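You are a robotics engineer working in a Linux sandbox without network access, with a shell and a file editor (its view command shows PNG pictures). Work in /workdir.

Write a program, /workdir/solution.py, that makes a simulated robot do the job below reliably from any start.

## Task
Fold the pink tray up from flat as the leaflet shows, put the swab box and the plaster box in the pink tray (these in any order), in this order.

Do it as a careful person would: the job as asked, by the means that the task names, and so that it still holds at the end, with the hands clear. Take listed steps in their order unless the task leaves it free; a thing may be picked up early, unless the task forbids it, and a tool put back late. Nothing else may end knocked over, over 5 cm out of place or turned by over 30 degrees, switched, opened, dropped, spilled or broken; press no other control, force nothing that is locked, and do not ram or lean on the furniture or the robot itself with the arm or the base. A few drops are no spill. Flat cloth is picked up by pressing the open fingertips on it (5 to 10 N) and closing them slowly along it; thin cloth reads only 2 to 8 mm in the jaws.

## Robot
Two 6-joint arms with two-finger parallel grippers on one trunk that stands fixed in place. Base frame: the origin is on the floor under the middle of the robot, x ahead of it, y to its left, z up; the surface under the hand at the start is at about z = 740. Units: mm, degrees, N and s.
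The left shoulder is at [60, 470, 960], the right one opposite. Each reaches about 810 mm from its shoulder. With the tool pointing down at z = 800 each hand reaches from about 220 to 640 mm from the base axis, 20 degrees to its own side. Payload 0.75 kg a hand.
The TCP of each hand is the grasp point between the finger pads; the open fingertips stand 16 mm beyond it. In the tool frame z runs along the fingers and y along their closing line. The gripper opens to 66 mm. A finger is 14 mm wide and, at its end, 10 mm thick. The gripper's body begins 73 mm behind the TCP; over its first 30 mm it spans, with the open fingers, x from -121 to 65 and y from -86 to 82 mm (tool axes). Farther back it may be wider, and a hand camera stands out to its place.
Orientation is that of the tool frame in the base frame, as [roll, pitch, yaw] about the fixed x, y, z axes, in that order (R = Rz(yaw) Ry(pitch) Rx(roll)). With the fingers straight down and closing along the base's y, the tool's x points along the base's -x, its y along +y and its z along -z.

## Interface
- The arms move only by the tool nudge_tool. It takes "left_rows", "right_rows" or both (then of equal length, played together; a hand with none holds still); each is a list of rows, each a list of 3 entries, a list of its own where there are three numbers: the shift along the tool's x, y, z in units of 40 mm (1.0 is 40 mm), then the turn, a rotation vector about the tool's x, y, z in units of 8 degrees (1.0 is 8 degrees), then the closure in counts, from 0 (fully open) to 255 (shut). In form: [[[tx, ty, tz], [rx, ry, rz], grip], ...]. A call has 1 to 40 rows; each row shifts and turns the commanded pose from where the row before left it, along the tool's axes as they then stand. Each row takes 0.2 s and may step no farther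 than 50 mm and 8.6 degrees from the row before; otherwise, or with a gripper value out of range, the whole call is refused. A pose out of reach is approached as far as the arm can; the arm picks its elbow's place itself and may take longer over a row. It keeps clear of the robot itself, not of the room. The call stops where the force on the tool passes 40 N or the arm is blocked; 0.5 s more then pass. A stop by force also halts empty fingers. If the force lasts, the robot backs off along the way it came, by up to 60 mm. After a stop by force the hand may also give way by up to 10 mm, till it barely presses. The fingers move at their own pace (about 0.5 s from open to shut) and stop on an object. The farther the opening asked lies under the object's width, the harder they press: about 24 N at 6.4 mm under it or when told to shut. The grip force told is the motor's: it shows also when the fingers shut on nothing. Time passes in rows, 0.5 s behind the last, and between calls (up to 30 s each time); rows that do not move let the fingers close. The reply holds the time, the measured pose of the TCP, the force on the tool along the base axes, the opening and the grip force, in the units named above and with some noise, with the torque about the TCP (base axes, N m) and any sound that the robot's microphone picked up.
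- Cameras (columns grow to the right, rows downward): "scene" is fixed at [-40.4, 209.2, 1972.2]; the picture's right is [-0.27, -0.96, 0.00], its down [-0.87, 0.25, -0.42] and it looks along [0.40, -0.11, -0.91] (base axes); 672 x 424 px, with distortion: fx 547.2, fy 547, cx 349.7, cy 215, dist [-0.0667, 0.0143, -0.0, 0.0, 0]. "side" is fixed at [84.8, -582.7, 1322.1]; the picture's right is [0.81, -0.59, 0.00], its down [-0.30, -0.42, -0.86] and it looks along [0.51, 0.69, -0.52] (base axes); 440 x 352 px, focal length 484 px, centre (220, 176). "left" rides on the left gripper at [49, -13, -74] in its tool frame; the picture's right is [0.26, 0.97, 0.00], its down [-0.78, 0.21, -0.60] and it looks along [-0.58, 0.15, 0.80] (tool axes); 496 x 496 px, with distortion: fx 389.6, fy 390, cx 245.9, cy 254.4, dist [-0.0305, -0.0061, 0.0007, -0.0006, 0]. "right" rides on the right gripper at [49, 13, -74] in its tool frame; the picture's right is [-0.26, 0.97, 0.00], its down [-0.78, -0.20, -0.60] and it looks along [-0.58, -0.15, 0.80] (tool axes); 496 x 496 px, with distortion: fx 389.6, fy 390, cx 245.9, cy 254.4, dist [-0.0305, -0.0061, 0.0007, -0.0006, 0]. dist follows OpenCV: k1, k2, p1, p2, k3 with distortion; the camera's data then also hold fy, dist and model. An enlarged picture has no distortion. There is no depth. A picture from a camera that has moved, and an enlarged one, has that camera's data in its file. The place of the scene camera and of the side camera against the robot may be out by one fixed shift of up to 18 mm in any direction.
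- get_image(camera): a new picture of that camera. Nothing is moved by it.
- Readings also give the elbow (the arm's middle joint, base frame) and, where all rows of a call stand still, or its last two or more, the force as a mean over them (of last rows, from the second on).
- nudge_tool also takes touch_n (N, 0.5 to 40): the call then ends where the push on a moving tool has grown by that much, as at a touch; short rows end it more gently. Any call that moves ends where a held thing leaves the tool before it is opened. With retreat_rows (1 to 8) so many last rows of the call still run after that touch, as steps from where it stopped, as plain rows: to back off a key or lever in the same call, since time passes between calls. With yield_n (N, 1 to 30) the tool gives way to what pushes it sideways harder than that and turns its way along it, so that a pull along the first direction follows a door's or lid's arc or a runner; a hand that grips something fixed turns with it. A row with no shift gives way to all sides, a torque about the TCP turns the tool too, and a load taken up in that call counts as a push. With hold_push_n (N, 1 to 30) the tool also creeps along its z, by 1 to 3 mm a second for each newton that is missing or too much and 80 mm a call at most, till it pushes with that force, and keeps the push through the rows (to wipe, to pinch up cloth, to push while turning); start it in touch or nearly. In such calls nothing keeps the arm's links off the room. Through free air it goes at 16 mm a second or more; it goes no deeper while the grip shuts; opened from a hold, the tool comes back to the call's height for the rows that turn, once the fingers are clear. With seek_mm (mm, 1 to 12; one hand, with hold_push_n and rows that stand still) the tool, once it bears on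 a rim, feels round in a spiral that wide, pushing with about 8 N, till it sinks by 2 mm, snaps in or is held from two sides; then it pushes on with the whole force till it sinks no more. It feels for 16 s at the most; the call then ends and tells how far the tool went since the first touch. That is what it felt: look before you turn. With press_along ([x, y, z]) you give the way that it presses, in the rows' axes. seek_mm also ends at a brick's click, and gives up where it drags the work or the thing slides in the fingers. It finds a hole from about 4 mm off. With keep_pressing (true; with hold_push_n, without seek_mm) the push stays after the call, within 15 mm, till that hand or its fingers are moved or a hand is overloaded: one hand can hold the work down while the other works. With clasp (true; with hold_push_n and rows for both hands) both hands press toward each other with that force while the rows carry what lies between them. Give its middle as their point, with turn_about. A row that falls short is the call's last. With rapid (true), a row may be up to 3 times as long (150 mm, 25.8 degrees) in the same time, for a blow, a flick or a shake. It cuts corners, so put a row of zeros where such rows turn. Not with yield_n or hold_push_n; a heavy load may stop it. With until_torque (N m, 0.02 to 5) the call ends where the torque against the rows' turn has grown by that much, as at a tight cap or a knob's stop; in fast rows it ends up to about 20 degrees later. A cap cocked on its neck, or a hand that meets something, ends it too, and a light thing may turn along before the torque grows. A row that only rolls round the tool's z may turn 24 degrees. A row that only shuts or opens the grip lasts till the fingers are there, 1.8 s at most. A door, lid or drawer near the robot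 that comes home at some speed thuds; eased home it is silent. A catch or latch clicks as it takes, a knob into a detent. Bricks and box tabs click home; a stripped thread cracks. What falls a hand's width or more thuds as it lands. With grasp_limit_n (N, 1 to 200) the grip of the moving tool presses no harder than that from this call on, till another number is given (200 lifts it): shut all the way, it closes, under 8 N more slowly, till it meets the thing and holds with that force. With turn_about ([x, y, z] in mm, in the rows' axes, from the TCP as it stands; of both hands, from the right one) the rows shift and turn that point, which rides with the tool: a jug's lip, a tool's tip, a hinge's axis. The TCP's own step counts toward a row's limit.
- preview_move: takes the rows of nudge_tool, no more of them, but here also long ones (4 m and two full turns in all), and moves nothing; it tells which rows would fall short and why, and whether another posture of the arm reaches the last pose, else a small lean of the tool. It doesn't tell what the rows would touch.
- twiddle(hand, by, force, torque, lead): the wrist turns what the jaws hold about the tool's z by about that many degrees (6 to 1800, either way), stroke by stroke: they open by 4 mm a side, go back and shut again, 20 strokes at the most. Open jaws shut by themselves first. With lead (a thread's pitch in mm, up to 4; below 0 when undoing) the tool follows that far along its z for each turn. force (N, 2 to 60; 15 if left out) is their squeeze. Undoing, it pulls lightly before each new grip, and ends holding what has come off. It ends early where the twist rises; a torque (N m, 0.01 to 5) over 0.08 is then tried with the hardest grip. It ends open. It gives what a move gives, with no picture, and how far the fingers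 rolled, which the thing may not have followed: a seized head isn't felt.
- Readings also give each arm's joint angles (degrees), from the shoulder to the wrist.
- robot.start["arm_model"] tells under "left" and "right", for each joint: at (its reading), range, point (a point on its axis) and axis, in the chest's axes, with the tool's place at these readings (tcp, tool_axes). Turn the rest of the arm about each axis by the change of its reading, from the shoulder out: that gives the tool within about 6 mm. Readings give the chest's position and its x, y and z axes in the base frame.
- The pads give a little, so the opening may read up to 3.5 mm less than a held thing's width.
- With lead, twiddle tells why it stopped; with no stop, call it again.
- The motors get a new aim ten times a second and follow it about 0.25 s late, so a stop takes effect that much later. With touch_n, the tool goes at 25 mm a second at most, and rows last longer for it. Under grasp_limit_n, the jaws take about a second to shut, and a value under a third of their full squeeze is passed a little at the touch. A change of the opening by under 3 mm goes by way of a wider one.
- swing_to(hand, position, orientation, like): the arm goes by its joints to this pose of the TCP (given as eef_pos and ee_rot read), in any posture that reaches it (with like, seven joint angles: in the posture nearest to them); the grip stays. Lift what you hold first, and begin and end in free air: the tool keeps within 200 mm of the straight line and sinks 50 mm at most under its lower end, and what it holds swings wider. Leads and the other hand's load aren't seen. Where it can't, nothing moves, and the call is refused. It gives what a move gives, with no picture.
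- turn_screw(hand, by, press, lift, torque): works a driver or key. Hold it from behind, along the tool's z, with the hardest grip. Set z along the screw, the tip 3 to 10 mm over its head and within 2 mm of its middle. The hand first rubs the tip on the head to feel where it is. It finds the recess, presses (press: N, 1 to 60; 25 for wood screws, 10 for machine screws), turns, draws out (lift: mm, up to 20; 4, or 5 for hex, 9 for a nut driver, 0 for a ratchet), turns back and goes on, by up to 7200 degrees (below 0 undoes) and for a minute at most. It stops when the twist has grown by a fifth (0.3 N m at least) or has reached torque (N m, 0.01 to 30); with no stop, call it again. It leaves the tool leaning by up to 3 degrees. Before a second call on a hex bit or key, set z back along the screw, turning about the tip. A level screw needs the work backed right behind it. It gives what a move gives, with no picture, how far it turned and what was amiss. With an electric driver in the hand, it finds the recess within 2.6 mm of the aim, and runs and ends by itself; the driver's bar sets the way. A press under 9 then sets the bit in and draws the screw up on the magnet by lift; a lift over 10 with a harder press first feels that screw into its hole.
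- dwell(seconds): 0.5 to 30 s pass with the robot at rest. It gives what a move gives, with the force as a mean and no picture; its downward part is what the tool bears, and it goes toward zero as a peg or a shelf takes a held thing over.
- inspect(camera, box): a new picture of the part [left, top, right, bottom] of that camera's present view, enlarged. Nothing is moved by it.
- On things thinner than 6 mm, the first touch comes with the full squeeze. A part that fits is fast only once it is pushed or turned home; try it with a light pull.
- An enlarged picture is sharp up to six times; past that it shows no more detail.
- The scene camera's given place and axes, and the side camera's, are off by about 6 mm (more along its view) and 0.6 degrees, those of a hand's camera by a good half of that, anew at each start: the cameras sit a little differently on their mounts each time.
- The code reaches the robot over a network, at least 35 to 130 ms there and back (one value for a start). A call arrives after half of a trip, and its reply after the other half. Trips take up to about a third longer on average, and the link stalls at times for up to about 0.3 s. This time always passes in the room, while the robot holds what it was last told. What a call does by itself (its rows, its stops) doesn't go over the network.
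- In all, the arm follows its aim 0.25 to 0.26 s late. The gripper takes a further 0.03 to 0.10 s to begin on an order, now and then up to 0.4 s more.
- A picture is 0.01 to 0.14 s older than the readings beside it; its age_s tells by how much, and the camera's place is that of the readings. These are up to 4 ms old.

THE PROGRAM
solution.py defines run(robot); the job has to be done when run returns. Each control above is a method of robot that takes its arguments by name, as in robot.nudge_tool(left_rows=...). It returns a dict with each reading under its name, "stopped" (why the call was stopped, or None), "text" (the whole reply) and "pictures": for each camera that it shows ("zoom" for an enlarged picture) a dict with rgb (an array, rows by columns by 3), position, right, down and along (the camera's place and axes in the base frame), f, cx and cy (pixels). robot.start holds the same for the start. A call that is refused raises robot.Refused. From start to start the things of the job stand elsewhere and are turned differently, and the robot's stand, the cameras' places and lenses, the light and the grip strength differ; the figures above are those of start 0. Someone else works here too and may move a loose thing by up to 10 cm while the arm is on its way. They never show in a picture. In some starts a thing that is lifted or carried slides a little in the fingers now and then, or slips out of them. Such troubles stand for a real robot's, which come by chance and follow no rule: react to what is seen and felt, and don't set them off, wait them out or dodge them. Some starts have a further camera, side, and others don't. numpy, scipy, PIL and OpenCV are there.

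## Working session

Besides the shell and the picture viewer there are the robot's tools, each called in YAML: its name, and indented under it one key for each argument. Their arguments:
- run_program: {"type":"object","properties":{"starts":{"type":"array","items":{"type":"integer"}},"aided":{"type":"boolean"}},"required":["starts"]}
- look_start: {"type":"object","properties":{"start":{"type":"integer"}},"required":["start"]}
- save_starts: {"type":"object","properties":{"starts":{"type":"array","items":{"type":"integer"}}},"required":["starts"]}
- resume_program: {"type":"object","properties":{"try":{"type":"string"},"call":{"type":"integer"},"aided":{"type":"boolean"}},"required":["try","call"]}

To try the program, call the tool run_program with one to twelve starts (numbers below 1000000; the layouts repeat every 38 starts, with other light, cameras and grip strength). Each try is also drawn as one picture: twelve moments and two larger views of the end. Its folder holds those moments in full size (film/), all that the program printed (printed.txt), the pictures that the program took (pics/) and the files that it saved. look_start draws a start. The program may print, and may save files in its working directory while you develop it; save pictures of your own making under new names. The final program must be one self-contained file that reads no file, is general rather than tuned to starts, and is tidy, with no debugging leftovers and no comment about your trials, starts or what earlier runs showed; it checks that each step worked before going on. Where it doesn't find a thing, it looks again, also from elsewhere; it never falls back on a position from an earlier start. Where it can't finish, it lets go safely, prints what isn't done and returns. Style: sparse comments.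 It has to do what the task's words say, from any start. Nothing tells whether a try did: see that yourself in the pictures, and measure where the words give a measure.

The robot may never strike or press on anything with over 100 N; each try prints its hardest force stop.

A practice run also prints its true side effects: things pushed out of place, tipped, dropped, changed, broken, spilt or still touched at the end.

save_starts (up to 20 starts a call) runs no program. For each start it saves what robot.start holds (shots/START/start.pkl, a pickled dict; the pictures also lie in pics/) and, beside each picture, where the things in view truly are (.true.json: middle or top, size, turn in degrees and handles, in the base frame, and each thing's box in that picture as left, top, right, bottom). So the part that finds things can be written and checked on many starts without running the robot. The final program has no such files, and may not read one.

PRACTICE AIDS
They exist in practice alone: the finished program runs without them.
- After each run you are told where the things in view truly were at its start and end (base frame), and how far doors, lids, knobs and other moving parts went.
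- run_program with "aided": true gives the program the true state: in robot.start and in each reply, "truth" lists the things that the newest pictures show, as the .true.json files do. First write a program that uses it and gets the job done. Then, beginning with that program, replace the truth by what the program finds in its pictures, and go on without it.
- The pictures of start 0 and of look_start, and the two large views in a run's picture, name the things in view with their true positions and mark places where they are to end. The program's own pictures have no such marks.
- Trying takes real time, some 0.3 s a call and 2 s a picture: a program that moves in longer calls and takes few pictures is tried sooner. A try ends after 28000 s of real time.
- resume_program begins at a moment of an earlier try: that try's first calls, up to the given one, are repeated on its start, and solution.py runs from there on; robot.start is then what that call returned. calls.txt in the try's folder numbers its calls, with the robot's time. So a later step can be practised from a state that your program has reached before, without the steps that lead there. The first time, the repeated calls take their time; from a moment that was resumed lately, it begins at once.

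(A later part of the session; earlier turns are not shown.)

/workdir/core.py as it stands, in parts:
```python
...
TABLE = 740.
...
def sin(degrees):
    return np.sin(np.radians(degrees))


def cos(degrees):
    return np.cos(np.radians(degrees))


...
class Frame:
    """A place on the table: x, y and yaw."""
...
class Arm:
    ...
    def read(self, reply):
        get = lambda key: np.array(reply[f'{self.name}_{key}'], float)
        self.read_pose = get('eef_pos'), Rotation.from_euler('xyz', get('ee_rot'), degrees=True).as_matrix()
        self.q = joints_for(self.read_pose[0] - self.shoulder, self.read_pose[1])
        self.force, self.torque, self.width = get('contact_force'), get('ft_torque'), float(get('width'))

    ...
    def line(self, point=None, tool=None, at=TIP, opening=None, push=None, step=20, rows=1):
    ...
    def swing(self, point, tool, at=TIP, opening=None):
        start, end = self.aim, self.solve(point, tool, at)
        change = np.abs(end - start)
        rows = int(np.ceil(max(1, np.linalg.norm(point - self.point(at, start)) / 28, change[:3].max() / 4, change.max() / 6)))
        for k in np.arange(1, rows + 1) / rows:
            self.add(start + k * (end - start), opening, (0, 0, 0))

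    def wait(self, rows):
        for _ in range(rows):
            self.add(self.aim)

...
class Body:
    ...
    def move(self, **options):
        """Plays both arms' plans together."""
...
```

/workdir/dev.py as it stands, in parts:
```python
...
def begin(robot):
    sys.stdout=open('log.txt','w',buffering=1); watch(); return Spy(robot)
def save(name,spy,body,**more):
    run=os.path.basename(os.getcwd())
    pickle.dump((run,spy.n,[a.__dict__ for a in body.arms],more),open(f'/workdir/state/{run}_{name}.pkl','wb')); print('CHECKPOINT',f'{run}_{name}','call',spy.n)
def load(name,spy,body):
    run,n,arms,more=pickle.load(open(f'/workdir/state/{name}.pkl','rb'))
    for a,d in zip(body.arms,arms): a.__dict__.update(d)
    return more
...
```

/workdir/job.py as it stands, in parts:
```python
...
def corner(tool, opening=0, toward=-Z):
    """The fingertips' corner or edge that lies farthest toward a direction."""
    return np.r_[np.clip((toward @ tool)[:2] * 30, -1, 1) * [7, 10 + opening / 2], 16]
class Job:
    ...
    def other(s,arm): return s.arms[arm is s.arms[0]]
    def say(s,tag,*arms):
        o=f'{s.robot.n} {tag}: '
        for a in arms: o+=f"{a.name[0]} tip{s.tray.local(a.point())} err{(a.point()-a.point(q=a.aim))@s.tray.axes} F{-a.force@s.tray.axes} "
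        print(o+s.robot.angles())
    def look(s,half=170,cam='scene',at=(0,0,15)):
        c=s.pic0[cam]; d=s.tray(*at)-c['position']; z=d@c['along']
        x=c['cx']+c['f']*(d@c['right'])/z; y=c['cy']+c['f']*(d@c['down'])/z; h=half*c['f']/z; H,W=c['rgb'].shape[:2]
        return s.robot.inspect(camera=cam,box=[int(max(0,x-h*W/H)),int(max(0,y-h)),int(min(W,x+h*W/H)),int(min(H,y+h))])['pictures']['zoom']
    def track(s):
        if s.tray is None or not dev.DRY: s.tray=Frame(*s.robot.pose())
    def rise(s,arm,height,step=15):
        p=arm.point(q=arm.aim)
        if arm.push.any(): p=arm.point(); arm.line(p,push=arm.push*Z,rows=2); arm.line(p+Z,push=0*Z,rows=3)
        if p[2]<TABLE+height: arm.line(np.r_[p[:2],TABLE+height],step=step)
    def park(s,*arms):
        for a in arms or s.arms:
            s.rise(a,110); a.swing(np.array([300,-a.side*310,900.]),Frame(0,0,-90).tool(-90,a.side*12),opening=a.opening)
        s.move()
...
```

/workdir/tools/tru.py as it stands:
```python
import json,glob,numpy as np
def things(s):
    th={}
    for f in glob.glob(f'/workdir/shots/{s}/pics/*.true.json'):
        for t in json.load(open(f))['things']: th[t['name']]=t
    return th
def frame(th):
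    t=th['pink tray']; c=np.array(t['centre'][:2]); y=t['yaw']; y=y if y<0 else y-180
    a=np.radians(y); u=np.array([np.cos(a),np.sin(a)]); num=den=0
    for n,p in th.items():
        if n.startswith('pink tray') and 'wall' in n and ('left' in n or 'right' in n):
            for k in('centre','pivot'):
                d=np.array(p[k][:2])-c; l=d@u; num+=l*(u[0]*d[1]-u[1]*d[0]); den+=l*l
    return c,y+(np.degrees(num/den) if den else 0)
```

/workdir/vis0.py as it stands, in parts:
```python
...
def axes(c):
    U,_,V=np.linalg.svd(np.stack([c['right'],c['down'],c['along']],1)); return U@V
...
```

```bash
cd /workdir && cat job.py dev.py solution.py
```

```text
from cal import *
import dev
def corner(tool, opening=0, toward=-Z):
    """The fingertips' corner or edge that lies farthest toward a direction."""
    return np.r_[np.clip((toward @ tool)[:2] * 30, -1, 1) * [7, 10 + opening / 2], 16]
class Job:
    def __init__(s,robot):
        s.body=Body(robot); s.arms=s.body.arms; s.move=s.body.move; s.robot=robot; s.tray=None
    def other(s,arm): return s.arms[arm is s.arms[0]]
    def say(s,tag,*arms):
        o=f'{s.robot.n} {tag}: '
        for a in arms: o+=f"{a.name[0]} tip{s.tray.local(a.point())} err{(a.point()-a.point(q=a.aim))@s.tray.axes} F{-a.force@s.tray.axes} "
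        print(o+s.robot.angles())
    def look(s,half=170,cam='scene',at=(0,0,15)):
        c=s.pic0[cam]; d=s.tray(*at)-c['position']; z=d@c['along']
        x=c['cx']+c['f']*(d@c['right'])/z; y=c['cy']+c['f']*(d@c['down'])/z; h=half*c['f']/z; H,W=c['rgb'].shape[:2]
        return s.robot.inspect(camera=cam,box=[int(max(0,x-h*W/H)),int(max(0,y-h)),int(min(W,x+h*W/H)),int(min(H,y+h))])['pictures']['zoom']
    def track(s):
        if s.tray is None or not dev.DRY: s.tray=Frame(*s.robot.pose())
    def rise(s,arm,height,step=15):
        p=arm.point(q=arm.aim)
        if arm.push.any(): p=arm.point(); arm.line(p,push=arm.push*Z,rows=2); arm.line(p+Z,push=0*Z,rows=3)
        if p[2]<TABLE+height: arm.line(np.r_[p[:2],TABLE+height],step=step)
    def park(s,*arms):
        for a in arms or s.arms:
            s.rise(a,110); a.swing(np.array([300,-a.side*310,900.]),Frame(0,0,-90).tool(-90,a.side*12),opening=a.opening)
        s.move()
    def press(s,force,*arms):
        for _ in range(6):
            for a in arms:
                at=corner(a.pose(a.aim)[1]); p=a.point(at,a.aim); p[2]=a.point(at)[2]-.5; a.line(p,at=at,push=-force*Z,rows=4,step=3)
            s.move(); s.say('press',*arms)
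            if all(a.force[2]>.6*force and abs(a.point()[2]-a.point(q=a.aim)[2])<2 for a in arms): return
        raise Trouble('the hand does not feel the table')
    def drag(s,goal,span=95,v=0):
        T=s.tray; level=Frame(0,0,-90)
        for a in s.arms:
            tool=level.tool(-90,a.side*20,-8); a.swing(T(a.side*span,v,80),tool,corner(tool),0); a.line(T(a.side*span,v,8),at=corner(tool),step=10)
        s.move(); s.press(10,*s.arms); touch={a:(a.q,TABLE+1.6) for a in s.arms}
        at={a:corner(a.pose(a.aim)[1]) for a in s.arms}; spot={a:T.local(a.point(at[a],a.aim)) for a in s.arms}
        d=goal.pose-T.pose; n=int(max(np.hypot(*d[:2])/7,abs(d[2])/2.5))+1
        for k in range(1,n+1):
            for a in s.arms:
                p=Frame(*(T.pose+d*k/n))(*spot[a]); way=p-a.point(at[a],a.aim); a.line(p,at=at[a],push=-10*Z+min(k,3)*1.8*way/(np.linalg.norm(way)+.5))
        s.move(); s.tray=goal; s.say('dragged',*s.arms); s.touch={a.name:[touch[a],(a.q,TABLE+1.6)] for a in s.arms}
        s.park()
    def calibrate(s):
        T=s.tray
        for a in s.arms:
            k=a.side; V=[]; a.opening=66
            for head,lu,lv,u,v,z in((0,-5,0,70,-30,150),(-45,10,-10,70,-20,120),(-90,25,0,90,-20,130),(-90,-5,-10,110,-50,110),(-135,15,15,60,-50,130),(-180,25,0,60,-40,110),(-175,5,-10,70,20,120)):
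                a.swing(T(k*u,v,z),T.tool(-90+k*(head+90),k*lu,lv)); a.wait(1); s.move(); V.append(snap(s.body,a))
            s.park(a); calibrate(a,V,T,s.touch[a.name])
    def hold(s,arm,u,v,force=22,lean=22):
        T=s.tray; tool=T.tool(-90,arm.side*lean); at=corner(tool); s.rise(arm,70)
        arm.swing(T(u,v,80),tool,at,0); arm.line(T(u,v,12),at=at,step=12); arm.line(T(u,v,1.6),at=at,step=3); arm.wait(1); arm.line(push=-force*Z,rows=6)
    def long_wall(s,k,arm,over=150):
        T=s.tray; holder=s.other(arm); u=arm.side*35; inward=-k*T.axes[:,1]
        tool=T.tool(-90,arm.side*8,-k*8); at=corner(tool,0,inward-Z)
        s.hold(holder,-u,-k*40); arm.swing(T(u,k*115,70),tool,at,0); arm.line(T(u,k*115,10),at=at,step=12); s.move(); s.say('held',holder,arm); s.track(); T=s.tray
        arm.line(T(u,k*113,0),at=at,step=3); arm.line(push=-2*Z,rows=2); s.move(); s.say('down',arm)
        arm.line(T(u,k*108.2,0),at=at,step=2); arm.line(push=-3*Z+12*inward,rows=3); s.move(); s.say('preload',arm,holder)
        def arc(a,r=47.2,below=0): return T(u,k*(61+r*cos(a)),.8+r*sin(a)-below)
        def force(a,along,across): return along*(cos(a)*inward-sin(a)*Z)+across*(sin(a)*inward+cos(a)*Z)
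        for a in(6,14,24):
            arm.line(arc(a,below=.8),at=at,push=force(a,12,a/10),step=2); s.move(); s.say(f'lift {a}',arm)
        arm.line(T(u,k*115,18),at=at,push=0*Z,step=3); arm.line(T(u,k*115,2),at=at,step=4); s.move(); s.say('rest',arm)
        tool=T.tool(-90,arm.side*15,-k*0)
        arm.line(T(u,k*108,2),tool,at=at,step=2); arm.line(push=force(10,9,0),rows=2)
        for a in(25,45,65):
            arm.line(arc(a,below=6),at=at,push=force(a,9-a/12,3),step=3); s.move(); s.say(f'lift {a}',arm)
        for a in(90,105,120,135,over):
            n=sin(a)*inward+cos(a)*Z
            arm.line(arc(a,38)-.8*n,at=at,push=4*n,step=4); s.move(); s.say(f'fold {a}',arm)
        s.look(100,'side')
        arm.line(T(u,k*45,70),at=at,push=0*Z,step=5); s.move(); s.say('free',arm)
"""practice harness: logging, checkpoints, truth"""
import sys,os,pickle,time
import numpy as np
np.set_printoptions(precision=1,suppress=True,linewidth=170)
DRY=False
KEYS=('time','left_','right_','chest','left joints','right joints')
class Spy:
    def __init__(s,robot): s._r=robot; s.n=0; s.start=robot.start; s.Refused=robot.Refused; s.T={}; s.note(robot.start); s.hook=None
    def note(s,r):
        s.last=r; s.now={t['name'].replace('pink tray ','').replace('pink ',''):t for t in r.get('truth',[])}; s.T.update(s.now)
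    def __getattr__(s,k):
        f=getattr(s._r,k)
        def g(**kw):
            r=f(**kw); s.n+=1
            if k!='preview_move': s.note(r)
            if k=='nudge_tool':
                ex=' / '.join(l for l in r['text'].split('\n') if not l.startswith(KEYS))
                if ex or r['stopped']: print('TEXT',s.n,ex,r['stopped'])
            return r
        return g
    def pose(s):
        t=s.now.get('tray') or s.T['tray']; c=np.array(t['centre'][:2]); y=t['yaw']; y=y if y<0 else y-180
        a=np.radians(y); u=np.array([np.cos(a),np.sin(a)]); num=den=0
        for n,p in s.now.items():
            if 'outer wall' in n and 'pivot' in p or ('wall' in n and ('left' in n or 'right' in n) and 'pivot' in p):
                d=np.array(p['pivot'][:2])-c; l=d@u; num+=l*(u[0]*d[1]-u[1]*d[0]); den+=l*l
        return np.r_[c,y+(np.degrees(num/den) if den else 0)]
    def angles(s):
        o=f"{s.pose()} z{s.T['tray']['centre'][2]-741:.0f} t{s.T['tray']['tilt']} | " if 'tray' in s.T else ''
        return o+' '.join(''.join(w[0] for w in n.split()).upper()+f"={t['now']:.0f}" for n,t in sorted(s.now.items()) if abs(t.get('now',0))>.9 and ('wall' in n or 'ear' in n))
def begin(robot):
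    sys.stdout=open('log.txt','w',buffering=1); watch(); return Spy(robot)
def save(name,spy,body,**more):
    run=os.path.basename(os.getcwd())
    pickle.dump((run,spy.n,[a.__dict__ for a in body.arms],more),open(f'/workdir/state/{run}_{name}.pkl','wb')); print('CHECKPOINT',f'{run}_{name}','call',spy.n)
def load(name,spy,body):
    run,n,arms,more=pickle.load(open(f'/workdir/state/{name}.pkl','rb'))
    for a,d in zip(body.arms,arms): a.__dict__.update(d)
    return more
def watch():
    import core
    old=core.Arm.learn; f=open('joints.pkl','wb')
    def learn(s,cut):
        if not cut: pickle.dump((s.name,s.command,s.slack,s.play,s.q,core.torques(s.q,s.force,s.torque),s.aim,s.push),f); f.flush()
        old(s,cut)
    core.Arm.learn=learn
import sys; sys.path.insert(0,'/workdir')
import dev
from job import *
def run(robot):
    robot=dev.begin(robot); J=Job(robot); J.pic0=robot.start['pictures']; J.track(); L,R=J.arms
    try:
        J.park(); J.look(); J.track(); J.drag(Frame(337,0,-90)); J.look(); J.track(); J.say('after drag')
        J.calibrate(); J.look(); dev.save('cal',robot,J.body,pic0=J.pic0)
        J.long_wall(1,R); J.park(); J.look(); J.track(); J.say('parked')
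        J.long_wall(-1,R); J.park(); J.look(); J.track(); J.say('parked'); dev.save('walls',robot,J.body,pic0=J.pic0)
    except Trouble as e: print('TROUBLE',e)
```

```bash
cd /workdir && cat cal.py vis0.py; cat tools/last.sh tools/dry.py tools/mont.py
```

```text
from core import *
import vis0
from vis0 import SA,SN
SPREAD=np.r_[[1.5]*6,1e-3,.12,.2,.5,.5,1e-3,15,15,4,3,3,3,.4,.4,.4,.004]
def snap(body,arm):
    pic=body.robot.get_image(camera=arm.name)['pictures'][arm.name]
    tcp,tool=arm.read_pose; P,N=vis0.rim_points(pic,3)
    return dict(q=arm.q,mp=(pic['position']-tcp)@tool,mR=tool.T@vis0.axes(pic),r=vis0.rays(pic,P),r2=vis0.rays(pic,P+N))
def calibrate(arm,views,F,touches=()):
    import dev
    if dev.DRY: return
    def cam(e,v):
        p,R=arm.pose(v['q'],e); return F.local(p+R@(v['mp']+e[15:18])),F.axes.T@R@v['mR']@turn(e[18:21])
    def pts(e,key='r'): return np.concatenate([vis0.on_plane(*cam(e,v),v[key]*[1+e[21],1+e[21],1])[0] for v in views])
    def low(e):
        o=[]
        for q,z in touches:
            p,R=arm.pose(q,e); o.append(p[2]+16*R[2,2]-7*abs(R[2,0])-10*abs(R[2,1])-z)
        return np.array(o)
    e=arm.errors.copy()
    for sc in(50,40,30,20,14,10,7,5,3,2,1.5,1,1,1):
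        Xp=pts(e); D=pts(e,'r2')-Xp; n=np.linalg.norm(D,axis=1); k,dist=vis0.nearest(Xp,D/n[:,None]); px=np.maximum((D*SN[k]).sum(1),.3*n)
        res=lambda e:np.r_[((pts(e)-SA[k])*SN[k]).sum(1)/px,low(e)]
        f=res(e); J=np.stack([(res(e+d)-f)*1e3 for d in np.diag(SPREAD)*1e-3],1)
        w=np.r_[1/(1+(dist/px/sc)**2)**2/(sc*sc*12),np.full(len(touches),2.)]
        e=e-SPREAD*np.linalg.solve(J.T@(J*w[:,None])+np.eye(22),J.T@(w*f)+e/SPREAD)
    arm.errors=e; ok=dist/px<2
    print(arm.name,'inl',ok.sum(),len(ok),'rms %.2f'%np.sqrt(np.mean((dist/px)[ok]**2)),'off',e[:6],'sag',e[6:12].round(2).tolist(),'bp',e[12:15],'mp',e[15:18],'touch',low(e))
import numpy as np, cv2
from scipy.spatial.transform import Rotation as Rot
from scipy import ndimage as ndi
Q=np.array([(0,108.2),(89.0,108.2),(89.0,106.6),(121,104.6),(145.9,91),(145.9,67.3),(142,63.5),(138.7,63.5),(138.7,59),(188.8,55.7),(188.8,44.5),(190.8,42.5),(190.8,22.5),(188.8,20.5),(188.8,0)])
SLOT=np.array([(84.8,19.7),(88.5,19.7),(88.5,45.4),(84.8,45.4),(84.8,19.7)])[::-1]
def _segs():
    A=[];B=[]
    for su in(1,-1):
        for sv in(1,-1):
            for P in(Q,SLOT):
                P=(P*[su,sv])[::su*sv]; A+=list(P[:-1]); B+=list(P[1:])
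    return np.array(A),np.array(B)
SA,SB=_segs(); SL=np.linalg.norm(SB-SA,axis=1); SD=(SB-SA)/SL[:,None]; SN=np.stack([-SD[:,1],SD[:,0]],1)
def chroma(rgb,s=0.8):
    im=cv2.GaussianBlur(rgb.astype(np.float32),(0,0),s)+4
    return np.log(im[...,0]/im[...,1]),np.log(im[...,2]/im[...,1]),im
def classes(rgb):
    a,b,im=chroma(rgb)
    lit=im[...,0]>38
    p=(a>.17)&(a<.55)&(b>-.15)&(b<.25)&lit
    pa,pb=(np.median(a[p]),np.median(b[p])) if p.sum()>200 else (.3,0)
    pink=(a>pa-.13)&(a<pa+.3)&(b>pb-.19)&lit
    wood=(b<pb-.24)&(a>0.05)&(a<.5)&(im[...,0]>25)
    return pink,wood,im
def rays(c,uv):
    K=np.array([[c['f'],0,c['cx']],[0,c.get('fy',c['f']),c['cy']],[0,0,1.]])
    n=cv2.undistortPoints(np.asarray(uv,float).reshape(-1,1,2),K,np.array(c['dist'],float) if 'dist' in c else None).reshape(-1,2)
    return np.c_[n,np.ones(len(n))]
def axes(c):
    U,_,V=np.linalg.svd(np.stack([c['right'],c['down'],c['along']],1)); return U@V
def rim_points(c,step=2):
    pink,wood,im=classes(c['rgb'])
    pink=ndi.binary_opening(pink,iterations=2)
    cs,_=cv2.findContours(pink.astype(np.uint8),cv2.RETR_LIST,cv2.CHAIN_APPROX_NONE)
    cs=[k[::step,0] for k in cs if len(k)>25]
    if not cs: return np.zeros((0,2)),np.zeros((0,2))
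    P=np.concatenate(cs)
    g=cv2.GaussianBlur(pink.astype(np.float32),(0,0),2); gy,gx=np.gradient(g)
    N=-np.stack([gx[P[:,1],P[:,0]],gy[P[:,1],P[:,0]]],1); N/=np.linalg.norm(N,axis=1,keepdims=True)+1e-9
    t=np.arange(-6,6.01,.5); S=P[:,None]+t[None,:,None]*N[:,None]; co=[S[...,1],S[...,0]]
    H,W=pink.shape
    ok=(ndi.map_coordinates(wood.astype(np.float32),co,order=0)[:,16:].mean(1)>.45)&(P.min(1)>6)&(P[:,0]<W-7)&(P[:,1]<H-7)
    B=ndi.map_coordinates(im[...,2],co,order=1); d=np.maximum(B[:,:-1]-B[:,1:],0)
    k=np.argmax(d[:,3:-5],1)+3; w=d*(np.abs(np.arange(d.shape[1])[None]-k[:,None])<=3); w=w*w
    off=(w*(t[:-1]+.25)).sum(1)/(w.sum(1)+1e-9)
    return (P+off[:,None]*N)[ok],N[ok]
def on_plane(p,R,r,z=1.6):
    d=r@R.T; s=(z-p[2])/np.minimum(d[:,2],-1e-3); return p[:2]+s[:,None]*d[:,:2],s
def nearest(X,Nn):
    d=X[:,None]-SA[None]; t=np.clip((d*SD).sum(2),0,SL); e=np.linalg.norm(d-t[...,None]*SD,axis=2)
    e=e+200*(Nn@SN.T<.3); k=e.argmin(1); return k,e[np.arange(len(k)),k]
def fit_cam(c,p0,R0,sp=12,sr=4,pts=None):
    """camera pose in the tray frame (z=0 table)"""
    P,N=pts or rim_points(c); r=rays(c,P); r2=rays(c,P+N)
    p,R=p0.copy(),R0.copy(); x=np.zeros(6); W=np.r_[[1/sp]*3,[1/np.radians(sr)]*3]
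    def pose(x): return p0+x[:3],Rot.from_rotvec(x[3:]).as_matrix()@R0
    for sc in(40,30,20,14,10,7,5,3,2,1.5,1,.8,.8,.8):
        X,_=on_plane(*pose(x),r); X2,_=on_plane(*pose(x),r2); D=X2-X
        k,e=nearest(X,D/np.linalg.norm(D,axis=1,keepdims=True)); px=np.maximum((D*SN[k]).sum(1),.3*np.linalg.norm(D,axis=1))
        res=lambda x:((on_plane(*pose(x),r)[0]-SA[k])*SN[k]).sum(1)/px
        f=res(x); J=np.stack([(res(x+1e-5*np.eye(6)[i])-f)/1e-5 for i in range(6)],1)
        w=1/(1+(e/px/sc)**2)**2/(sc*sc*8)
        Hs=J.T@(J*w[:,None])+np.diag(W*W); x=x-np.linalg.solve(Hs,J.T@(w*f)+W*W*x)
    inl=e/px<1.5
    return *pose(x),dict(n=len(P),inl=int(inl.sum()),rms=float(np.sqrt(np.mean(f[inl]**2))) if inl.any() else 9,cov=np.linalg.inv(Hs),P=P,ok=inl,X=X)
#!/bin/bash
d=$(ls -d /workdir/runs/* | tail -${1:-1} | head -1); echo $d; cat $d/log.txt
"""kinematic dry run of solution.py: catches code errors, reach, hand-hand clearance"""
import sys,os,pickle,runpy; sys.path[:0]=['/workdir','/workdir/tools']
from core import *
import tru
def cloud(side):
    B=[((-25,25),(-65-side,65+side),(-103,-73)),((-121,0),(-27,27),(-130,-73)),((30,65),(-25,25),(-100,-70)),((-30,30),(-40,40),(-200,-100)),((-22,22),(-22,22),(-70,-25)),((-7,7),(-10,10),(-25,16))]
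    P=[]
    for b in B:
        g=np.stack(np.meshgrid(*[np.linspace(*r,max(2,int((r[1]-r[0])/12)+1)) for r in b]),-1).reshape(-1,3); P.append(g)
    return np.concatenate(P)
CL=cloud(0); CO=cloud(21)
class Mock:
    Refused=RuntimeError
    def __init__(s,n):
        s.start=pickle.load(open(f'/workdir/shots/{n}/start.pkl','rb')); s.truth=list(tru.things(n).values()); s.start['truth']=s.truth; s.n=0
        s.P={h:Arm(h,s.start).read_pose for h in('left','right')}; s.r=dict(s.start); s.prev={h:Arm(h,s.start).q for h in s.P}; s.sl={h:np.zeros(6) for h in s.P}; s.eff=dict(s.prev); s.worst=999; s.log=open('/tmp/dry_clear.txt','w')
    def nudge_tool(s,**k):
        from scipy.spatial import cKDTree
        s.n+=1; r=dict(s.r); r['text']=''; n=max(len(k.get(h+'_rows',[])) for h in s.P); assert 1<=n<=40; worst=999; plate=999
        for i in range(n):
            for h in s.P:
                if h+'_rows' in k:
                    t,w,g=k[h+'_rows'][i]; p,R=s.P[h]; assert np.linalg.norm(t)<=1.25 and np.linalg.norm(w)<=1.075; s.P[h]=(p+R@np.array(t)*40,R@turn(np.array(w)*8)); r[h+'_width']=66*(1-g/255)
                    sh=np.array([60,470 if h=='left' else -470,960.]); c=joints_for(s.P[h][0]-sh,s.P[h][1]); s.eff[h]=np.clip(s.eff[h],c-PLAY-DRAG,c+PLAY+DRAG)
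            C={}
            for h in s.P:
                sh=np.array([60,470 if h=='left' else -470,960.]); p,R=chain(s.eff[h])[2:]; p=p+sh; low=p[2]+16*R[2,2]-7*abs(R[2,0])-10*abs(R[2,1]); f=max(0,741-low)
                p=p+f*Z; r[h+'_eef_pos']=p; r[h+'_ee_rot']=Rotation.from_matrix(R).as_euler('xyz',degrees=True); r[h+'_contact_force']=f*1.6*Z; r[h+'_ft_torque']=0*Z; C[h]=p+(CO if r[h+'_width']>30 else CL)@R.T
                plate=min(plate,np.maximum(C[h][:,0]-160,C[h][:,2]-833).min())
            worst=min(worst,cKDTree(C['left']).query(C['right'],distance_upper_bound=80)[0].min())
        if worst<25 or plate<15: print(f'call {s.n}: hands {worst:.0f} plate {plate:.0f}',file=sys.stderr)
        s.r=r; return r
    def get_image(s,camera): s.n+=1; return dict(text='',stopped=None,truth=s.truth,pictures={camera:s.start['pictures'][camera]})
    def inspect(s,camera,box): s.n+=1; return dict(text='',stopped=None,truth=s.truth,pictures={'zoom':s.start['pictures'][camera]})
    def dwell(s,seconds): s.n+=1; return s.r
    def preview_move(s,**k): s.n+=1; return dict(text='')
if __name__=='__main__':
    os.makedirs('/tmp/dry',exist_ok=True); os.chdir('/tmp/dry'); import dev; dev.DRY=True
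    runpy.run_path('/workdir/solution.py')['run'](Mock(int(sys.argv[1]) if sys.argv[1:] else 0))
    print('dry run ended;',*[l for l in open('/tmp/dry/log.txt') if 'TROUBLE' in l],file=sys.stderr)
import sys,glob
from PIL import Image,ImageDraw
# mont.py out cols scale files...
out,cols,sc=sys.argv[1],int(sys.argv[2]),float(sys.argv[3])
fs=sys.argv[4:]
ims=[Image.open(f).convert('RGB') for f in fs]
ims=[i.resize((int(i.width*sc),int(i.height*sc)),Image.LANCZOS) for i in ims]
W=max(i.width for i in ims);H=max(i.height for i in ims)
M=Image.new('RGB',(W*cols,H*((len(ims)+cols-1)//cols)))
for k,(f,i) in enumerate(zip(fs,ims)):
    ImageDraw.Draw(i).text((3,3),f.split('/')[-1],fill=(255,255,0))
    M.paste(i,((k%cols)*W,(k//cols)*H))
M.save(out)
```

```bash
cd /workdir && ls runs | tail -8; ls runs/023_start0 runs/023_start0/pics | head -60; cat runs/023_start0/log.txt; ls view | tail -30; cat shots/0/pics/000_scene.true.json | head -c 6000
```

```text
016_start9
017_start0
018_start0
019_start0
020_start0
021_start0
022_start0
023_start0
runs/023_start0:
calls.txt
film
film.png
joints.pkl
log.txt
pics
printed.txt
solution.py

runs/023_start0/pics:
000_left.json
000_left.png
000_right.json
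000_right.png
000_scene.json
000_scene.png
000_side.json
000_side.png
002_zoom.json
002_zoom.png
010_zoom.json
010_zoom.png
013_left.json
013_left.png
016_left.json
016_left.png
018_left.json
018_left.png
020_left.json
020_left.png
023_left.json
023_left.png
025_left.json
025_left.png
027_left.json
027_left.png
032_right.json
032_right.png
034_right.json
034_right.png
036_right.json
036_right.png
039_right.json
039_right.png
041_right.json
041_right.png
043_right.json
043_right.png
046_right.json
046_right.png
049_zoom.json
049_zoom.png
069_zoom.json
069_zoom.png
074_zoom.json
074_zoom.png
4 press: l tip[-88.5   5.9   3.4] err[ 0.5 -3.8 -7. ] F[-1.2 -2.4 -2.9] r tip[85.1  1.7  6.6] err[ 1.2 -1.  -2.2] F[ -0.5   1.  -12. ] [ 391.    92.  -112.4] z0 t0 | 
5 press: l tip[-88.6   5.9   1.7] err[ 0.4 -3.8 -1.3] F[  2.1   7.5 -16.7] r tip[85.   2.   6.5] err[ 1.1 -0.7  0.4] F[ -2.9   0.7 -13.8] [ 391.    92.  -112.4] z0 t0 | 
6 dragged: l tip[-87.2   2.6   3. ] err[-1.4 -4.1 -0. ] F[ 3.2  0.6 -2.6] r tip[86.4  7.5  6.9] err[0.7 0.8 0.8] F[ 6.5 -2.3 -5.9] [348.    6.  -98.2] z0 t0 | 
8 after drag: [348.    5.  -98.3] z0 t0 | 
left inl 1314 1743 rms 0.44 off [ 0.3 -0.2 -0.  -1.6 -1.5 -2.3] sag [0.0, -0.01, 0.06, 0.21, 0.14, 0.0] bp [-4.1  0.9 -0.2] mp [-3.5 -2.6  4.9] touch [-1.   0.5]
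right inl 1319 1754 rms 0.50 off [ 1.   0.3  0.1 -2.2  2.1 -0.8] sag [0.0, -0.04, 0.08, 0.14, 0.17, 0.0] bp [10.1 -1.   2.2] mp [-6.8  1.7  3.5] touch [-0.4  0.1]
CHECKPOINT 023_start0_cal call 39
40 held: l tip[-26.7 -40.2   4.7] err[-1.  -0.2 -0.6] F[ -3.8  -3.8 -17.6] r tip[ 27.5 118.5   6.8] err[ 2.3 -3.4 -5.6] F[-0.7  0.9 -1.2] [348.    5.  -98.3] z0 t0 | 
41 down: r tip[ 28.8 118.6   3.7] err[ 3.6 -1.3  1.3] F[-10.5   7.2 -11.9] [348.    5.  -98.3] z0 t0 | 
42 preload: r tip[ 28.  118.2   3.8] err[2.8 3.2 1.4] F[ -4.8 -11.1 -10.1] l tip[-26.8 -40.2   4.5] err[-1.1 -0.3 -0.9] F[ -1.9  -2.3 -24.5] [348.    5.  -98.3] z0 t0 | 
43 lift 6: r tip[ 26.7 113.4   4.3] err[ 1.4 -1.3 -3. ] F[  2.5 -13.    0. ] [347.    4.  -98.6] z0 t0 | 
44 lift 14: r tip[20.5 95.8  6.1] err[ -4.7 -17.9  -7.6] F[ 3.9 -5.5 -0.2] [347.    4.  -98.8] z0 t0 | 
45 lift 24: r tip[20.8 85.3  6. ] err[ -4.4 -25.7 -15.6] F[ 4.8 -2.8  1.5] [347.    4.  -98.8] z0 t0 | 
46 rest: r tip[ 26.8 120.6   4. ] err[ 1.6 -1.2 -0.3] F[-7.2  5.8 -6.4] [347.    4.  -98.8] z0 t0 | 
47 lift 25: r tip[ 28.  109.4  11.8] err[ 2.7 -1.3 -5.5] F[  4.7 -12.3   2.2] [346.    4.  -99.9] z0 t0 | BW=8
48 lift 45: r tip[ 30.7 103.8  24.3] err[ 5.3  2.4 -6.5] F[  3.9 -10.9   1.7] [ 344.     3.  -100.9] z0 t0 | BW=24
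49 lift 65: r tip[30.8 94.8 36.7] err[ 5.5  6.9 -3.4] F[  2.7 -10.2  -1.2] [ 344.     3.  -100.9] z0 t0 | BW=43
50 fold 90: r tip[29.9 80.1 46.9] err[ 4.5 11.3  5.5] F[-1.  -7.1 -5.2] [ 344.     3.  -100.9] z0 t0 | BW=66
51 fold 105: r tip[29.2 70.6 49.6] err[ 3.9 11.7  9.4] F[-4.5 -6.9 -9. ] [ 344.     3.  -100.9] z0 t0 | BW=78
52 fold 120: r tip[28.5 59.3 50.4] err[ 3.1  9.6 13.7] F[ -8.7  -3.5 -13.3] [ 344.     3.  -100.9] z0 t0 | BW=92
53 fold 135: r tip[22.  43.3 46.3] err[-3.4  1.7 15.5] F[-0.7 -0.9 -3.6] [ 344.     3.  -100.9] z0 t0 | BW=116
54 fold 150: r tip[21.9 34.2 29.7] err[-3.4 -1.2  6.7] F[ 2.1 -1.9 -7.6] [ 344.     3.  -100.9] z0 t0 | BW=139 LBE=-2 RBE=-2
56 free: r tip[28.8 49.  65.3] err[ 3.4 -2.9 -7.2] F[-0.9 -0.2  2.6] [ 344.     3.  -100.9] z0 t0 | BW=72 LBE=-1 RBE=-1
58 parked: [ 343.     4.  -100.9] z0 t0 | RBE=-1
59 held: l tip[-26.9  38.8   4.8] err[-1.2 -1.3 -0.6] F[ -0.9   0.9 -20.3] r tip[  27.6 -120.5    8.5] err[ 2.4  1.3 -3.9] F[ 0.6 -0.1 -1.9] [ 343.     4.  -100.8] z0 t0 | BW=72 LBE=-1 RBE=-1
60 down: r tip[  27.5 -119.5    3.2] err[2.2 0.4 0.9] F[ -6.3   1.9 -13.9] [ 343.     4.  -100.8] z0 t0 | BW=72 LBE=-1 RBE=-1
61 preload: r tip[  27.8 -113.8    3.4] err[2.5 1.2 1.1] F[-10.1  12.9 -10.6] l tip[-26.9  39.    4.7] err[-1.3 -1.1 -0.7] F[ -0.5   0.6 -19.8] [ 343.     4.  -100.7] z0 t0 | BW=72 LBE=-1 RBE=-1
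62 lift 6: r tip[  28.7 -108.7    4.4] err[ 3.5  6.1 -2.9] F[-0.4  8.8  1.6] [347.    2.  -98.4] z0 t0 | BW=72 LBE=-1 RBE=-1
TEXT 63 stops so far: 1, the hardest at 40 N / stopped in row 4 (left hand): the force on the tool passed its limit at 40 N (the readings are from after the stop); the commanded pose is now the measured one stopped in row 4 (left hand): the force on the tool passed its limit at 40 N (the readings are from after the stop); the commanded pose is now the measured one
TROUBLE a move was cut short (stopped in row 4 (left hand): the force on the tool passed its limit at 40 N (the readings are from after the stop); the commanded pose is now the measured one)
013_start24.pkl
013_start9.pkl
a.png
b.png
m0.png
m1.png
m2.png
m3.png
z.png
{"time_s": 0.0, "things": [{"name": "pink tray", "centre": [391.0, 92.0, 741.0], "size": [181.0, 122.0, 2.0], "yaw": -112.0, "tilt": 0, "foot_top_z": [740.0, 742.0], "box": [303, 235, 384, 292]}, {"name": "swab box", "centre": [544.0, 10.0, 758.0], "size": [54.0, 86.0, 36.0], "yaw": 144.0, "tilt": 0, "foot_top_z": [740.0, 776.0], "box": [339, 179, 379, 213]}, {"name": "pink tray inside", "top": [394.0, 90.0, 742.0], "size": [142.0, 96.0], "yaw": -112.0}, {"name": "plaster box", "centre": [542.0, -135.0, 758.0], "size": [54.0, 86.0, 36.0], "yaw": -24.0, "tilt": 0, "foot_top_z": [740.0, 776.0], "box": [397, 168, 434, 197]}, {"name": "sale burst", "centre": [479.0, 375.0, 812.0], "size": [112.0, 4.0, 129.0], "yaw": -90.0, "tilt": 2, "foot_top_z": [748.0, 877.0], "box": [211, 235, 236, 256]}, {"name": "pink tray left inner wall", "centre": [454.0, 245.0, 741.0], "handles": [[460.0, 259.0, 741.0]], "moves": "turns", "axis": [0.92, -0.38, 0.0], "pivot": [445.0, 223.0, 741.0], "now": 0.0, "shut_open": [90.0, 0.0], "box": [262, 232,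 289, 279]}, {"name": "pink tray left wall top", "centre": [444.0, 221.0, 741.0], "moves": "turns", "axis": [0.92, -0.38, 0.0], "pivot": [443.0, 219.0, 741.0], "now": 0.0, "shut_open": [90.0, 0.0], "box": [281, 234, 291, 280]}, {"name": "pink tray left outer wall", "centre": [434.0, 197.0, 741.0], "moves": "turns", "axis": [0.92, -0.38, 0.0], "pivot": [425.0, 176.0, 741.0], "now": 0.0, "shut_open": [90.0, 0.0], "box": [283, 232, 311, 283]}, {"name": "pink tray left front ear", "centre": [358.0, 230.0, 741.0], "handles": [[370.0, 249.0, 741.0]], "moves": "turns", "axis": [0.92, -0.38, 0.0], "pivot": [346.0, 206.0, 741.0], "now": 0.0, "shut_open": [90.0, 0.0], "box": [278, 282, 304, 302]}, {"name": "pink tray left back ear", "centre": [511.0, 166.0, 741.0], "handles": [[516.0, 188.0, 741.0]], "moves": "turns", "axis": [0.92, -0.38, 0.0], "pivot": [503.0, 141.0, 741.0], "now": 0.0, "shut_open": [90.0, 0.0], "box": [289, 218, 314, 234]}, {"name": "figure two tile", "centre": [286.0, 403.0, 776.0], "size": [36.0, 5.0, 56.0], "yaw": -90.0, "tilt": 0, "foot_top_z": [748.0, 804.0], "box": [209, 330, 231, 341]}, {"name": "pink tray front wall", "centre": [312.0, 124.0, 741.0], "moves": "turns", "axis": [0.38, 0.92, 0.0], "pivot": [334.0, 115.0, 741.0], "now": 0.0, "shut_open": [90.0, 0.0], "box": [300, 283, 379, 311]}, {"name": "pink tray right inner wall", "centre": [327.0, -62.0, 741.0], "handles": [[321.0, -76.0, 741.0]], "moves": "turns", "axis": [-0.92, 0.38, 0.0], "pivot": [336.0, -40.0, 741.0], "now": 0.0, "shut_open": [90.0, 0.0], "box": [403, 246, 425, 294]}, {"name": "pink tray back wall", "centre": [469.0, 59.0, 741.0], "moves": "turns", "axis": [-0.38, -0.92, 0.0], "pivot": [447.0, 68.0, 741.0], "now": -0.0, "shut_open": [90.0, 0.0], "box": [312, 218, 386, 243]}, {"name":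 "pink tray right wall top", "centre": [337.0, -38.0, 741.0], "moves": "turns", "axis": [-0.92, 0.38, 0.0], "pivot": [338.0, -36.0, 741.0], "now": 0.0, "shut_open": [90.0, 0.0], "box": [400, 246, 406, 293]}, {"name": "pink tray right outer wall", "centre": [347.0, -14.0, 741.0], "moves": "turns", "axis": [-0.92, 0.38, 0.0], "pivot": [356.0, 8.0, 741.0], "now": 0.0, "shut_open": [90.0, 0.0], "box": [380, 243, 404, 295]}]}
```

View /workdir/start0/pics/000_scene.png

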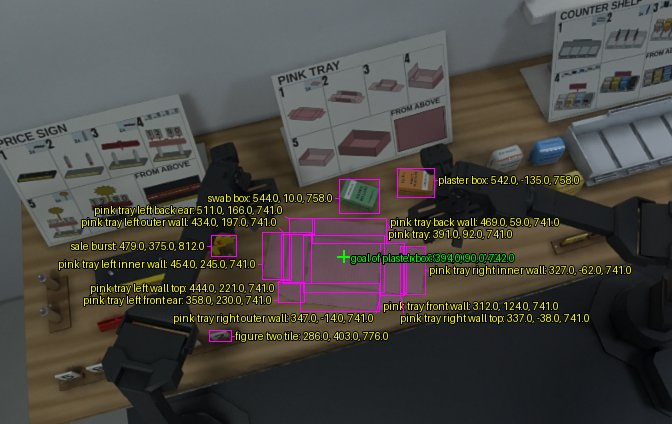

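```bash
cd /workdir && python - <<'E'
import re
s=open('job.py').read()
s=s[:s.index('    def hold(s,arm')]
s+='''    def angle(s,name): return s.robot.T[name]['now']
    def hold(s,arm,u,v,force=16,lean=22):
        T=s.tray; tool=T.tool(-90,arm.side*lean); at=corner(tool); s.rise(arm,70)
        arm.swing(T(u,v,85),tool,at,0); arm.line(T(u,v,12),at=at,step=12); arm.line(T(u,v,1.6),at=at,step=3); arm.wait(1); arm.line(push=-force*Z,rows=5)
    def lift_edge(s,arm,edge,start,end,tool,at,preload=5):
        """edge(a): point and direction of the free edge"""
        T=s.tray; p,d=edge(start); out=d*[1,1,0]/np.hypot(*d[:2]); height=p[2]-TABLE; below=Z*min(height+.5,16)
        arm.line(p-below+7*out+10*Z,tool,at,step=12)
        arm.line(p-below+5*out,at=at,step=3); arm.wait(1); s.move(); s.say('down',arm)
        arm.line(p-below,at=at,step=2,push=-preload*d); arm.wait(1); s.move(); s.say('preload',arm)
        for a in np.r_[start+np.arange(1,6),np.arange(start+8,end,4),end]:
            p,d=edge(a); arm.line(p-below,at=at,push=-preload*d*np.clip((75-a)/40,0,1))
            if a==start+5: s.move(); s.say(f'lift {a}',arm)
        s.move(); s.say(f'lift {a}',arm)
        return below
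    def wall_stroke(s,k,arm,start,over):
        T=s.tray; holder=s.other(arm); u=arm.side*35; out=k*T.axes[:,1]
        tool=T.tool(-90,arm.side*(4 if start<12 else 12)); at=corner(tool,0,-out-Z)
        edge=lambda a,r=47.2:(T(u,k*(61+r*cos(a)),.8+r*sin(a)),cos(a)*out+sin(a)*Z)
        s.hold(holder,-u-arm.side*10,-k*25); s.move(); arm.swing(edge(start)[0]*[1,1,0]+8*out+(TABLE+75)*Z,tool,at,0); s.move(); s.say('held',holder,arm)
        if start<12:
            s.lift_edge(arm,edge,start,50,tool,at)
            arm.line(edge(40,58)[0],at=at,push=0*Z,step=5)
        else:
            s.lift_edge(arm,edge,start,max(start+8,90),tool,at)
            for a in np.linspace(95,over,9): arm.line(edge(a,33)[0]+.8*edge(a-90)[1],at=at)
            arm.wait(1); s.move(); s.say(f'fold {over}',arm)
            for a in np.linspace(over,75,6): arm.line(edge(a,33+(over-a)/4)[0],at=at)
        s.rise(arm,75); s.move(); s.say('free',arm,holder); s.park()
    def ear_stroke(s,k,arm,start,over):
        T=s.tray; holder=s.other(arm); m=arm.side; tool=T.tool(-90,m*10)
        place=lambda a,z=12,r=40:T(m*(88.4+r*cos(a)),k*(61-r*sin(a)),z)
        s.hold(holder,-m*35,0); s.move(); arm.swing(place(start-40,85),tool,opening=0); arm.line(place(start-40),step=8); s.move(); s.say('down',arm,holder)
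        for a in np.linspace(start-40,over-18,int((over-start)/7)+3):
            arm.line(place(a))
            if len(arm.plan)>5: s.move(); s.say(f'ear {a+18:.0f}',arm)
        arm.wait(1); s.move(); s.say(f'ear {over}',arm)
        for a in np.linspace(over-18,60,7): arm.line(place(a,12+(over-18-a)/5))
        s.rise(arm,75); s.move(); s.say('free',arm,holder); s.park()
'''
open('job.py','w').write(s)
E
cat > solution.py <<'E'
import sys; sys.path.insert(0,'/workdir')
import dev
from job import *
def run(robot):
    robot=dev.begin(robot); J=Job(robot); J.pic0=dev.load('023_start0_cal',robot,J.body)['pic0']; L,R=J.arms
    if dev.DRY: J.tray=Frame(337,0,-90)
    try:
        J.look(); J.track()
        for k,n in((1,'back wall'),(-1,'front wall')):
            over=140
            for i in range(5):
                a=J.angle(n) if not dev.DRY else (0,25,75,88)[i]
                if a>83: break
                if a>60: over+=87-a
                J.wall_stroke(k,R,a,over); J.look(); J.track(); J.say('parked')
        dev.save('walls',robot,J.body,pic0=J.pic0)
        for arm in R,L:
          for k,n in((1,'back'),(-1,'front')):
            over=140
            for i in range(4):
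                a=J.angle(f'{arm.name} {n} ear') if not dev.DRY else (0,75,88)[i]
                if a>85: break
                if a>50: over+=92-a
                J.ear_stroke(k,arm,a,over); J.look(); J.track(); J.say('parked')
        dev.save('ears',robot,J.body,pic0=J.pic0)
    except Trouble as e: print('TROUBLE',e)
E
sed -i 's/    run,n,arms,more=pickle.load(open(f.\/workdir\/state\/{name}.pkl.,.rb.))/&\n    if DRY: return more/' dev.py && python tools/dry.py 0; tail -3 runs/023_start0/calls.txt; sed -n 38,41p runs/023_start0/calls.txt
```

```text
61 114.9 s nudge_tool
62 116.1 s nudge_tool
63 117.6 s nudge_tool
38 65.2 s nudge_tool
39 66.6 s inspect
40 72.9 s nudge_tool
41 74.7 s nudge_toolcall 4: hands 16 plate 83
call 5: hands 11 plate 83
call 6: hands 10 plate 83
call 7: hands 11 plate 83
call 8: hands 24 plate 83
call 17: hands 22 plate 82
call 18: hands 21 plate 82
call 27: hands 18 plate 82
call 28: hands 18 plate 82
call 33: hands 20 plate -7
call 34: hands 20 plate -4
call 35: hands 22 plate 4
call 36: hands 21 plate 5
call 37: hands 25 plate 28
call 42: hands 33 plate -5
call 43: hands 34 plate 1
call 44: hands 36 plate 8
call 45: hands 34 plate 10
call 46: hands 12 plate 47
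call 47: hands 11 plate 37
call 56: hands 9 plate 47
call 57: hands 9 plate 40
call 65: hands 24 plate 106
call 66: hands 24 plate 106
call 72: hands 23 plate 106
call 73: hands 14 plate 106
call 74: hands 14 plate 106
call 82: hands 23 plate 85
call 83: hands 23 plate 85
call 89: hands 23 plate 84
call 90: hands 15 plate 77
call 91: hands 15 plate 77
call 99: hands 24 plate 107
call 100: hands 24 plate 107
call 106: hands 23 plate 107
call 107: hands 14 plate 107
call 108: hands 14 plate 107
call 116: hands 23 plate 85
call 117: hands 23 plate 85
call 123: hands 22 plate 84
call 124: hands 15 plate 77
call 125: hands 15 plate 77
dry run ended;
```

resume_program:
  try: "023_start0"
  call: 39
  aided: true

```text
start 0: the program crashed; ended at 66 s after 0 calls; force stops 0; side effects: none; picture: runs/024_start0/film.png
truly, at the start (base frame, mm): pink tray middle [391.0, 92.0, 741.0], turned -112.0 degrees; swab box middle [544.0, 10.0, 758.0], turned 144.0 degrees; pink tray inside top [394.0, 90.0, 742.0], turned -112.0 degrees; plaster box middle [542.0, -135.0, 758.0], turned -24.0 degrees; sale burst middle [479.0, 375.0, 812.0], turned -90.0 degrees; pink tray left inner wall middle [454.0, 245.0, 741.0], turned to 0.0 degrees (shut 90.0, open 0.0); pink tray left wall top middle [444.0, 221.0, 741.0], turned to 0.0 degrees (shut 90.0, open 0.0); pink tray left outer wall middle [434.0, 197.0, 741.0], turned to 0.0 degrees (shut 90.0, open 0.0); pink tray left front ear middle [358.0, 230.0, 741.0], turned to 0.0 degrees (shut 90.0, open 0.0); pink tray left back ear middle [511.0, 166.0, 741.0], turned to 0.0 degrees (shut 90.0, open 0.0); figure two tile middle [286.0, 403.0, 776.0], turned -90.0 degrees; pink tray front wall middle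 [312.0, 124.0, 741.0], turned to 0.0 degrees (shut 90.0, open 0.0); pink tray right inner wall middle [327.0, -62.0, 741.0], turned to 0.0 degrees (shut 90.0, open 0.0); pink tray back wall middle [469.0, 59.0, 741.0], turned to -0.0 degrees (shut 90.0, open 0.0); pink tray right wall top middle [337.0, -38.0, 741.0], turned to 0.0 degrees (shut 90.0, open 0.0); pink tray right outer wall middle [347.0, -14.0, 741.0], turned to 0.0 degrees (shut 90.0, open 0.0)
truly, at the end (base frame, mm): pink tray middle [345.0, 4.0, 741.0], turned -97.0 degrees; swab box middle [544.0, 10.0, 758.0], turned 144.0 degrees; pink tray inside top [349.0, 4.0, 742.0], turned -97.0 degrees; plaster box middle [542.0, -135.0, 758.0], turned -24.0 degrees; figure two tile middle [286.0, 403.0, 776.0], turned -90.0 degrees; black travel pack middle [427.0, -370.0, 776.0], turned 94.0 degrees; yellow lane ticket middle [287.0, -452.0, 766.0], turned -90.0 degrees; sale burst middle [479.0, 375.0, 812.0], turned -90.0 degrees; figure seven tile middle [286.0, 470.0, 776.0], turned -90.0 degrees; pink tray right inner wall middle [326.0, -160.0, 741.0], turned to 0.1 degrees (shut 90.0, open 0.0); pink tray left inner wall middle [365.0, 169.0, 741.0], turned to 0.1 degrees (shut 90.0, open 0.0); yellow travel pack middle [422.0, -485.0, 776.0], turned -85.0 degrees; pink tray left wall top middle [362.0, 144.0, 741.0], turned to 0.2 degrees (shut 90.0, open 0.0); pink tray right wall top middle [329.0, -135.0, 741.0], turned to 0.9 degrees (shut 90.0, open 0.0); pink tray left front ear middle [276.0, 128.0, 741.0], turned to 0.2 degrees (shut 90.0, open 0.0); black lane ticket middle [287.0, -527.0, 766.0], turned -90.0 degrees
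truly, parts that move: pink tray left inner wall turns from 90 (shut) to 0 (open) degrees: 0 at the start, 0 to 0.1 on the way, 0.1 at the end; pink tray left wall top turns from 90 (shut) to 0 (open) degrees: 0 at the start, 0 to 0.2 on the way, 0.2 at the end; pink tray left outer wall turns from 90 (shut) to 0 (open) degrees: 0 at the start, 0 to 0.1 on the way, 0.1 at the end; pink tray left front ear turns from 90 (shut) to 0 (open) degrees: 0 at the start, 0 to 0.2 on the way, 0.2 at the end; pink tray left back ear turns from 90 (shut) to 0 (open) degrees: 0 at the start, 0 to 0.1 on the way, 0.1 at the end; pink tray front wall turns from 90 (shut) to 0 (open) degrees: 0 at the start, 0 to 0.2 on the way, 0.2 at the end; pink tray right inner wall turns from 90 (shut) to 0 (open) degrees: 0 at the start, 0 to 0.1 on the way, 0.1 at the end; pink tray back wall turns from 90 (shut) to 0 (open) degrees: -0 at the start, -0 to 0.3 on the way, 0.3 at the end
Traceback (most recent call last):
  File "solution.py", line 8, in run
    J.look(); J.track()
    ~~~~~~^^
  File "/workdir/job.py", line 15, in look
    c=s.pic0[cam]; d=s.tray(*at)-c['position']; z=d@c['along']
                     ~~~~~~^^^^^
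TypeError: 'NoneType' object is not callable
```

```bash
cd /workdir && tools/last.sh | cut -c1-230
```

```text
/workdir/runs/024_start0
```

```bash
cd /workdir && sed -i 's/u=arm.side\*35; out=/u=arm.side*42; out=/; s/s.hold(holder,-u-arm.side\*10,-k\*25)/s.hold(holder,-u-arm.side*8,-k*35)/; s/s.hold(holder,-m\*35,0)/s.hold(holder,-m*48,0)/; s/force=16,lean=22/force=16,lean=25/' job.py && sed -i 's/    if dev.DRY: J.tray=Frame(337,0,-90)/    J.tray=Frame(345,0,-97)/' solution.py && python tools/dry.py 0
```

```text
call 33: hands 37 plate -7
call 34: hands 38 plate -2
call 35: hands 38 plate 7
call 36: hands 38 plate 7
call 42: hands 50 plate -4
call 43: hands 53 plate 0
call 44: hands 53 plate 8
call 45: hands 50 plate 10
call 56: hands 21 plate 46
call 57: hands 21 plate 40
call 78: hands 999 plate 14
call 79: hands 999 plate 14
dry run ended;
```

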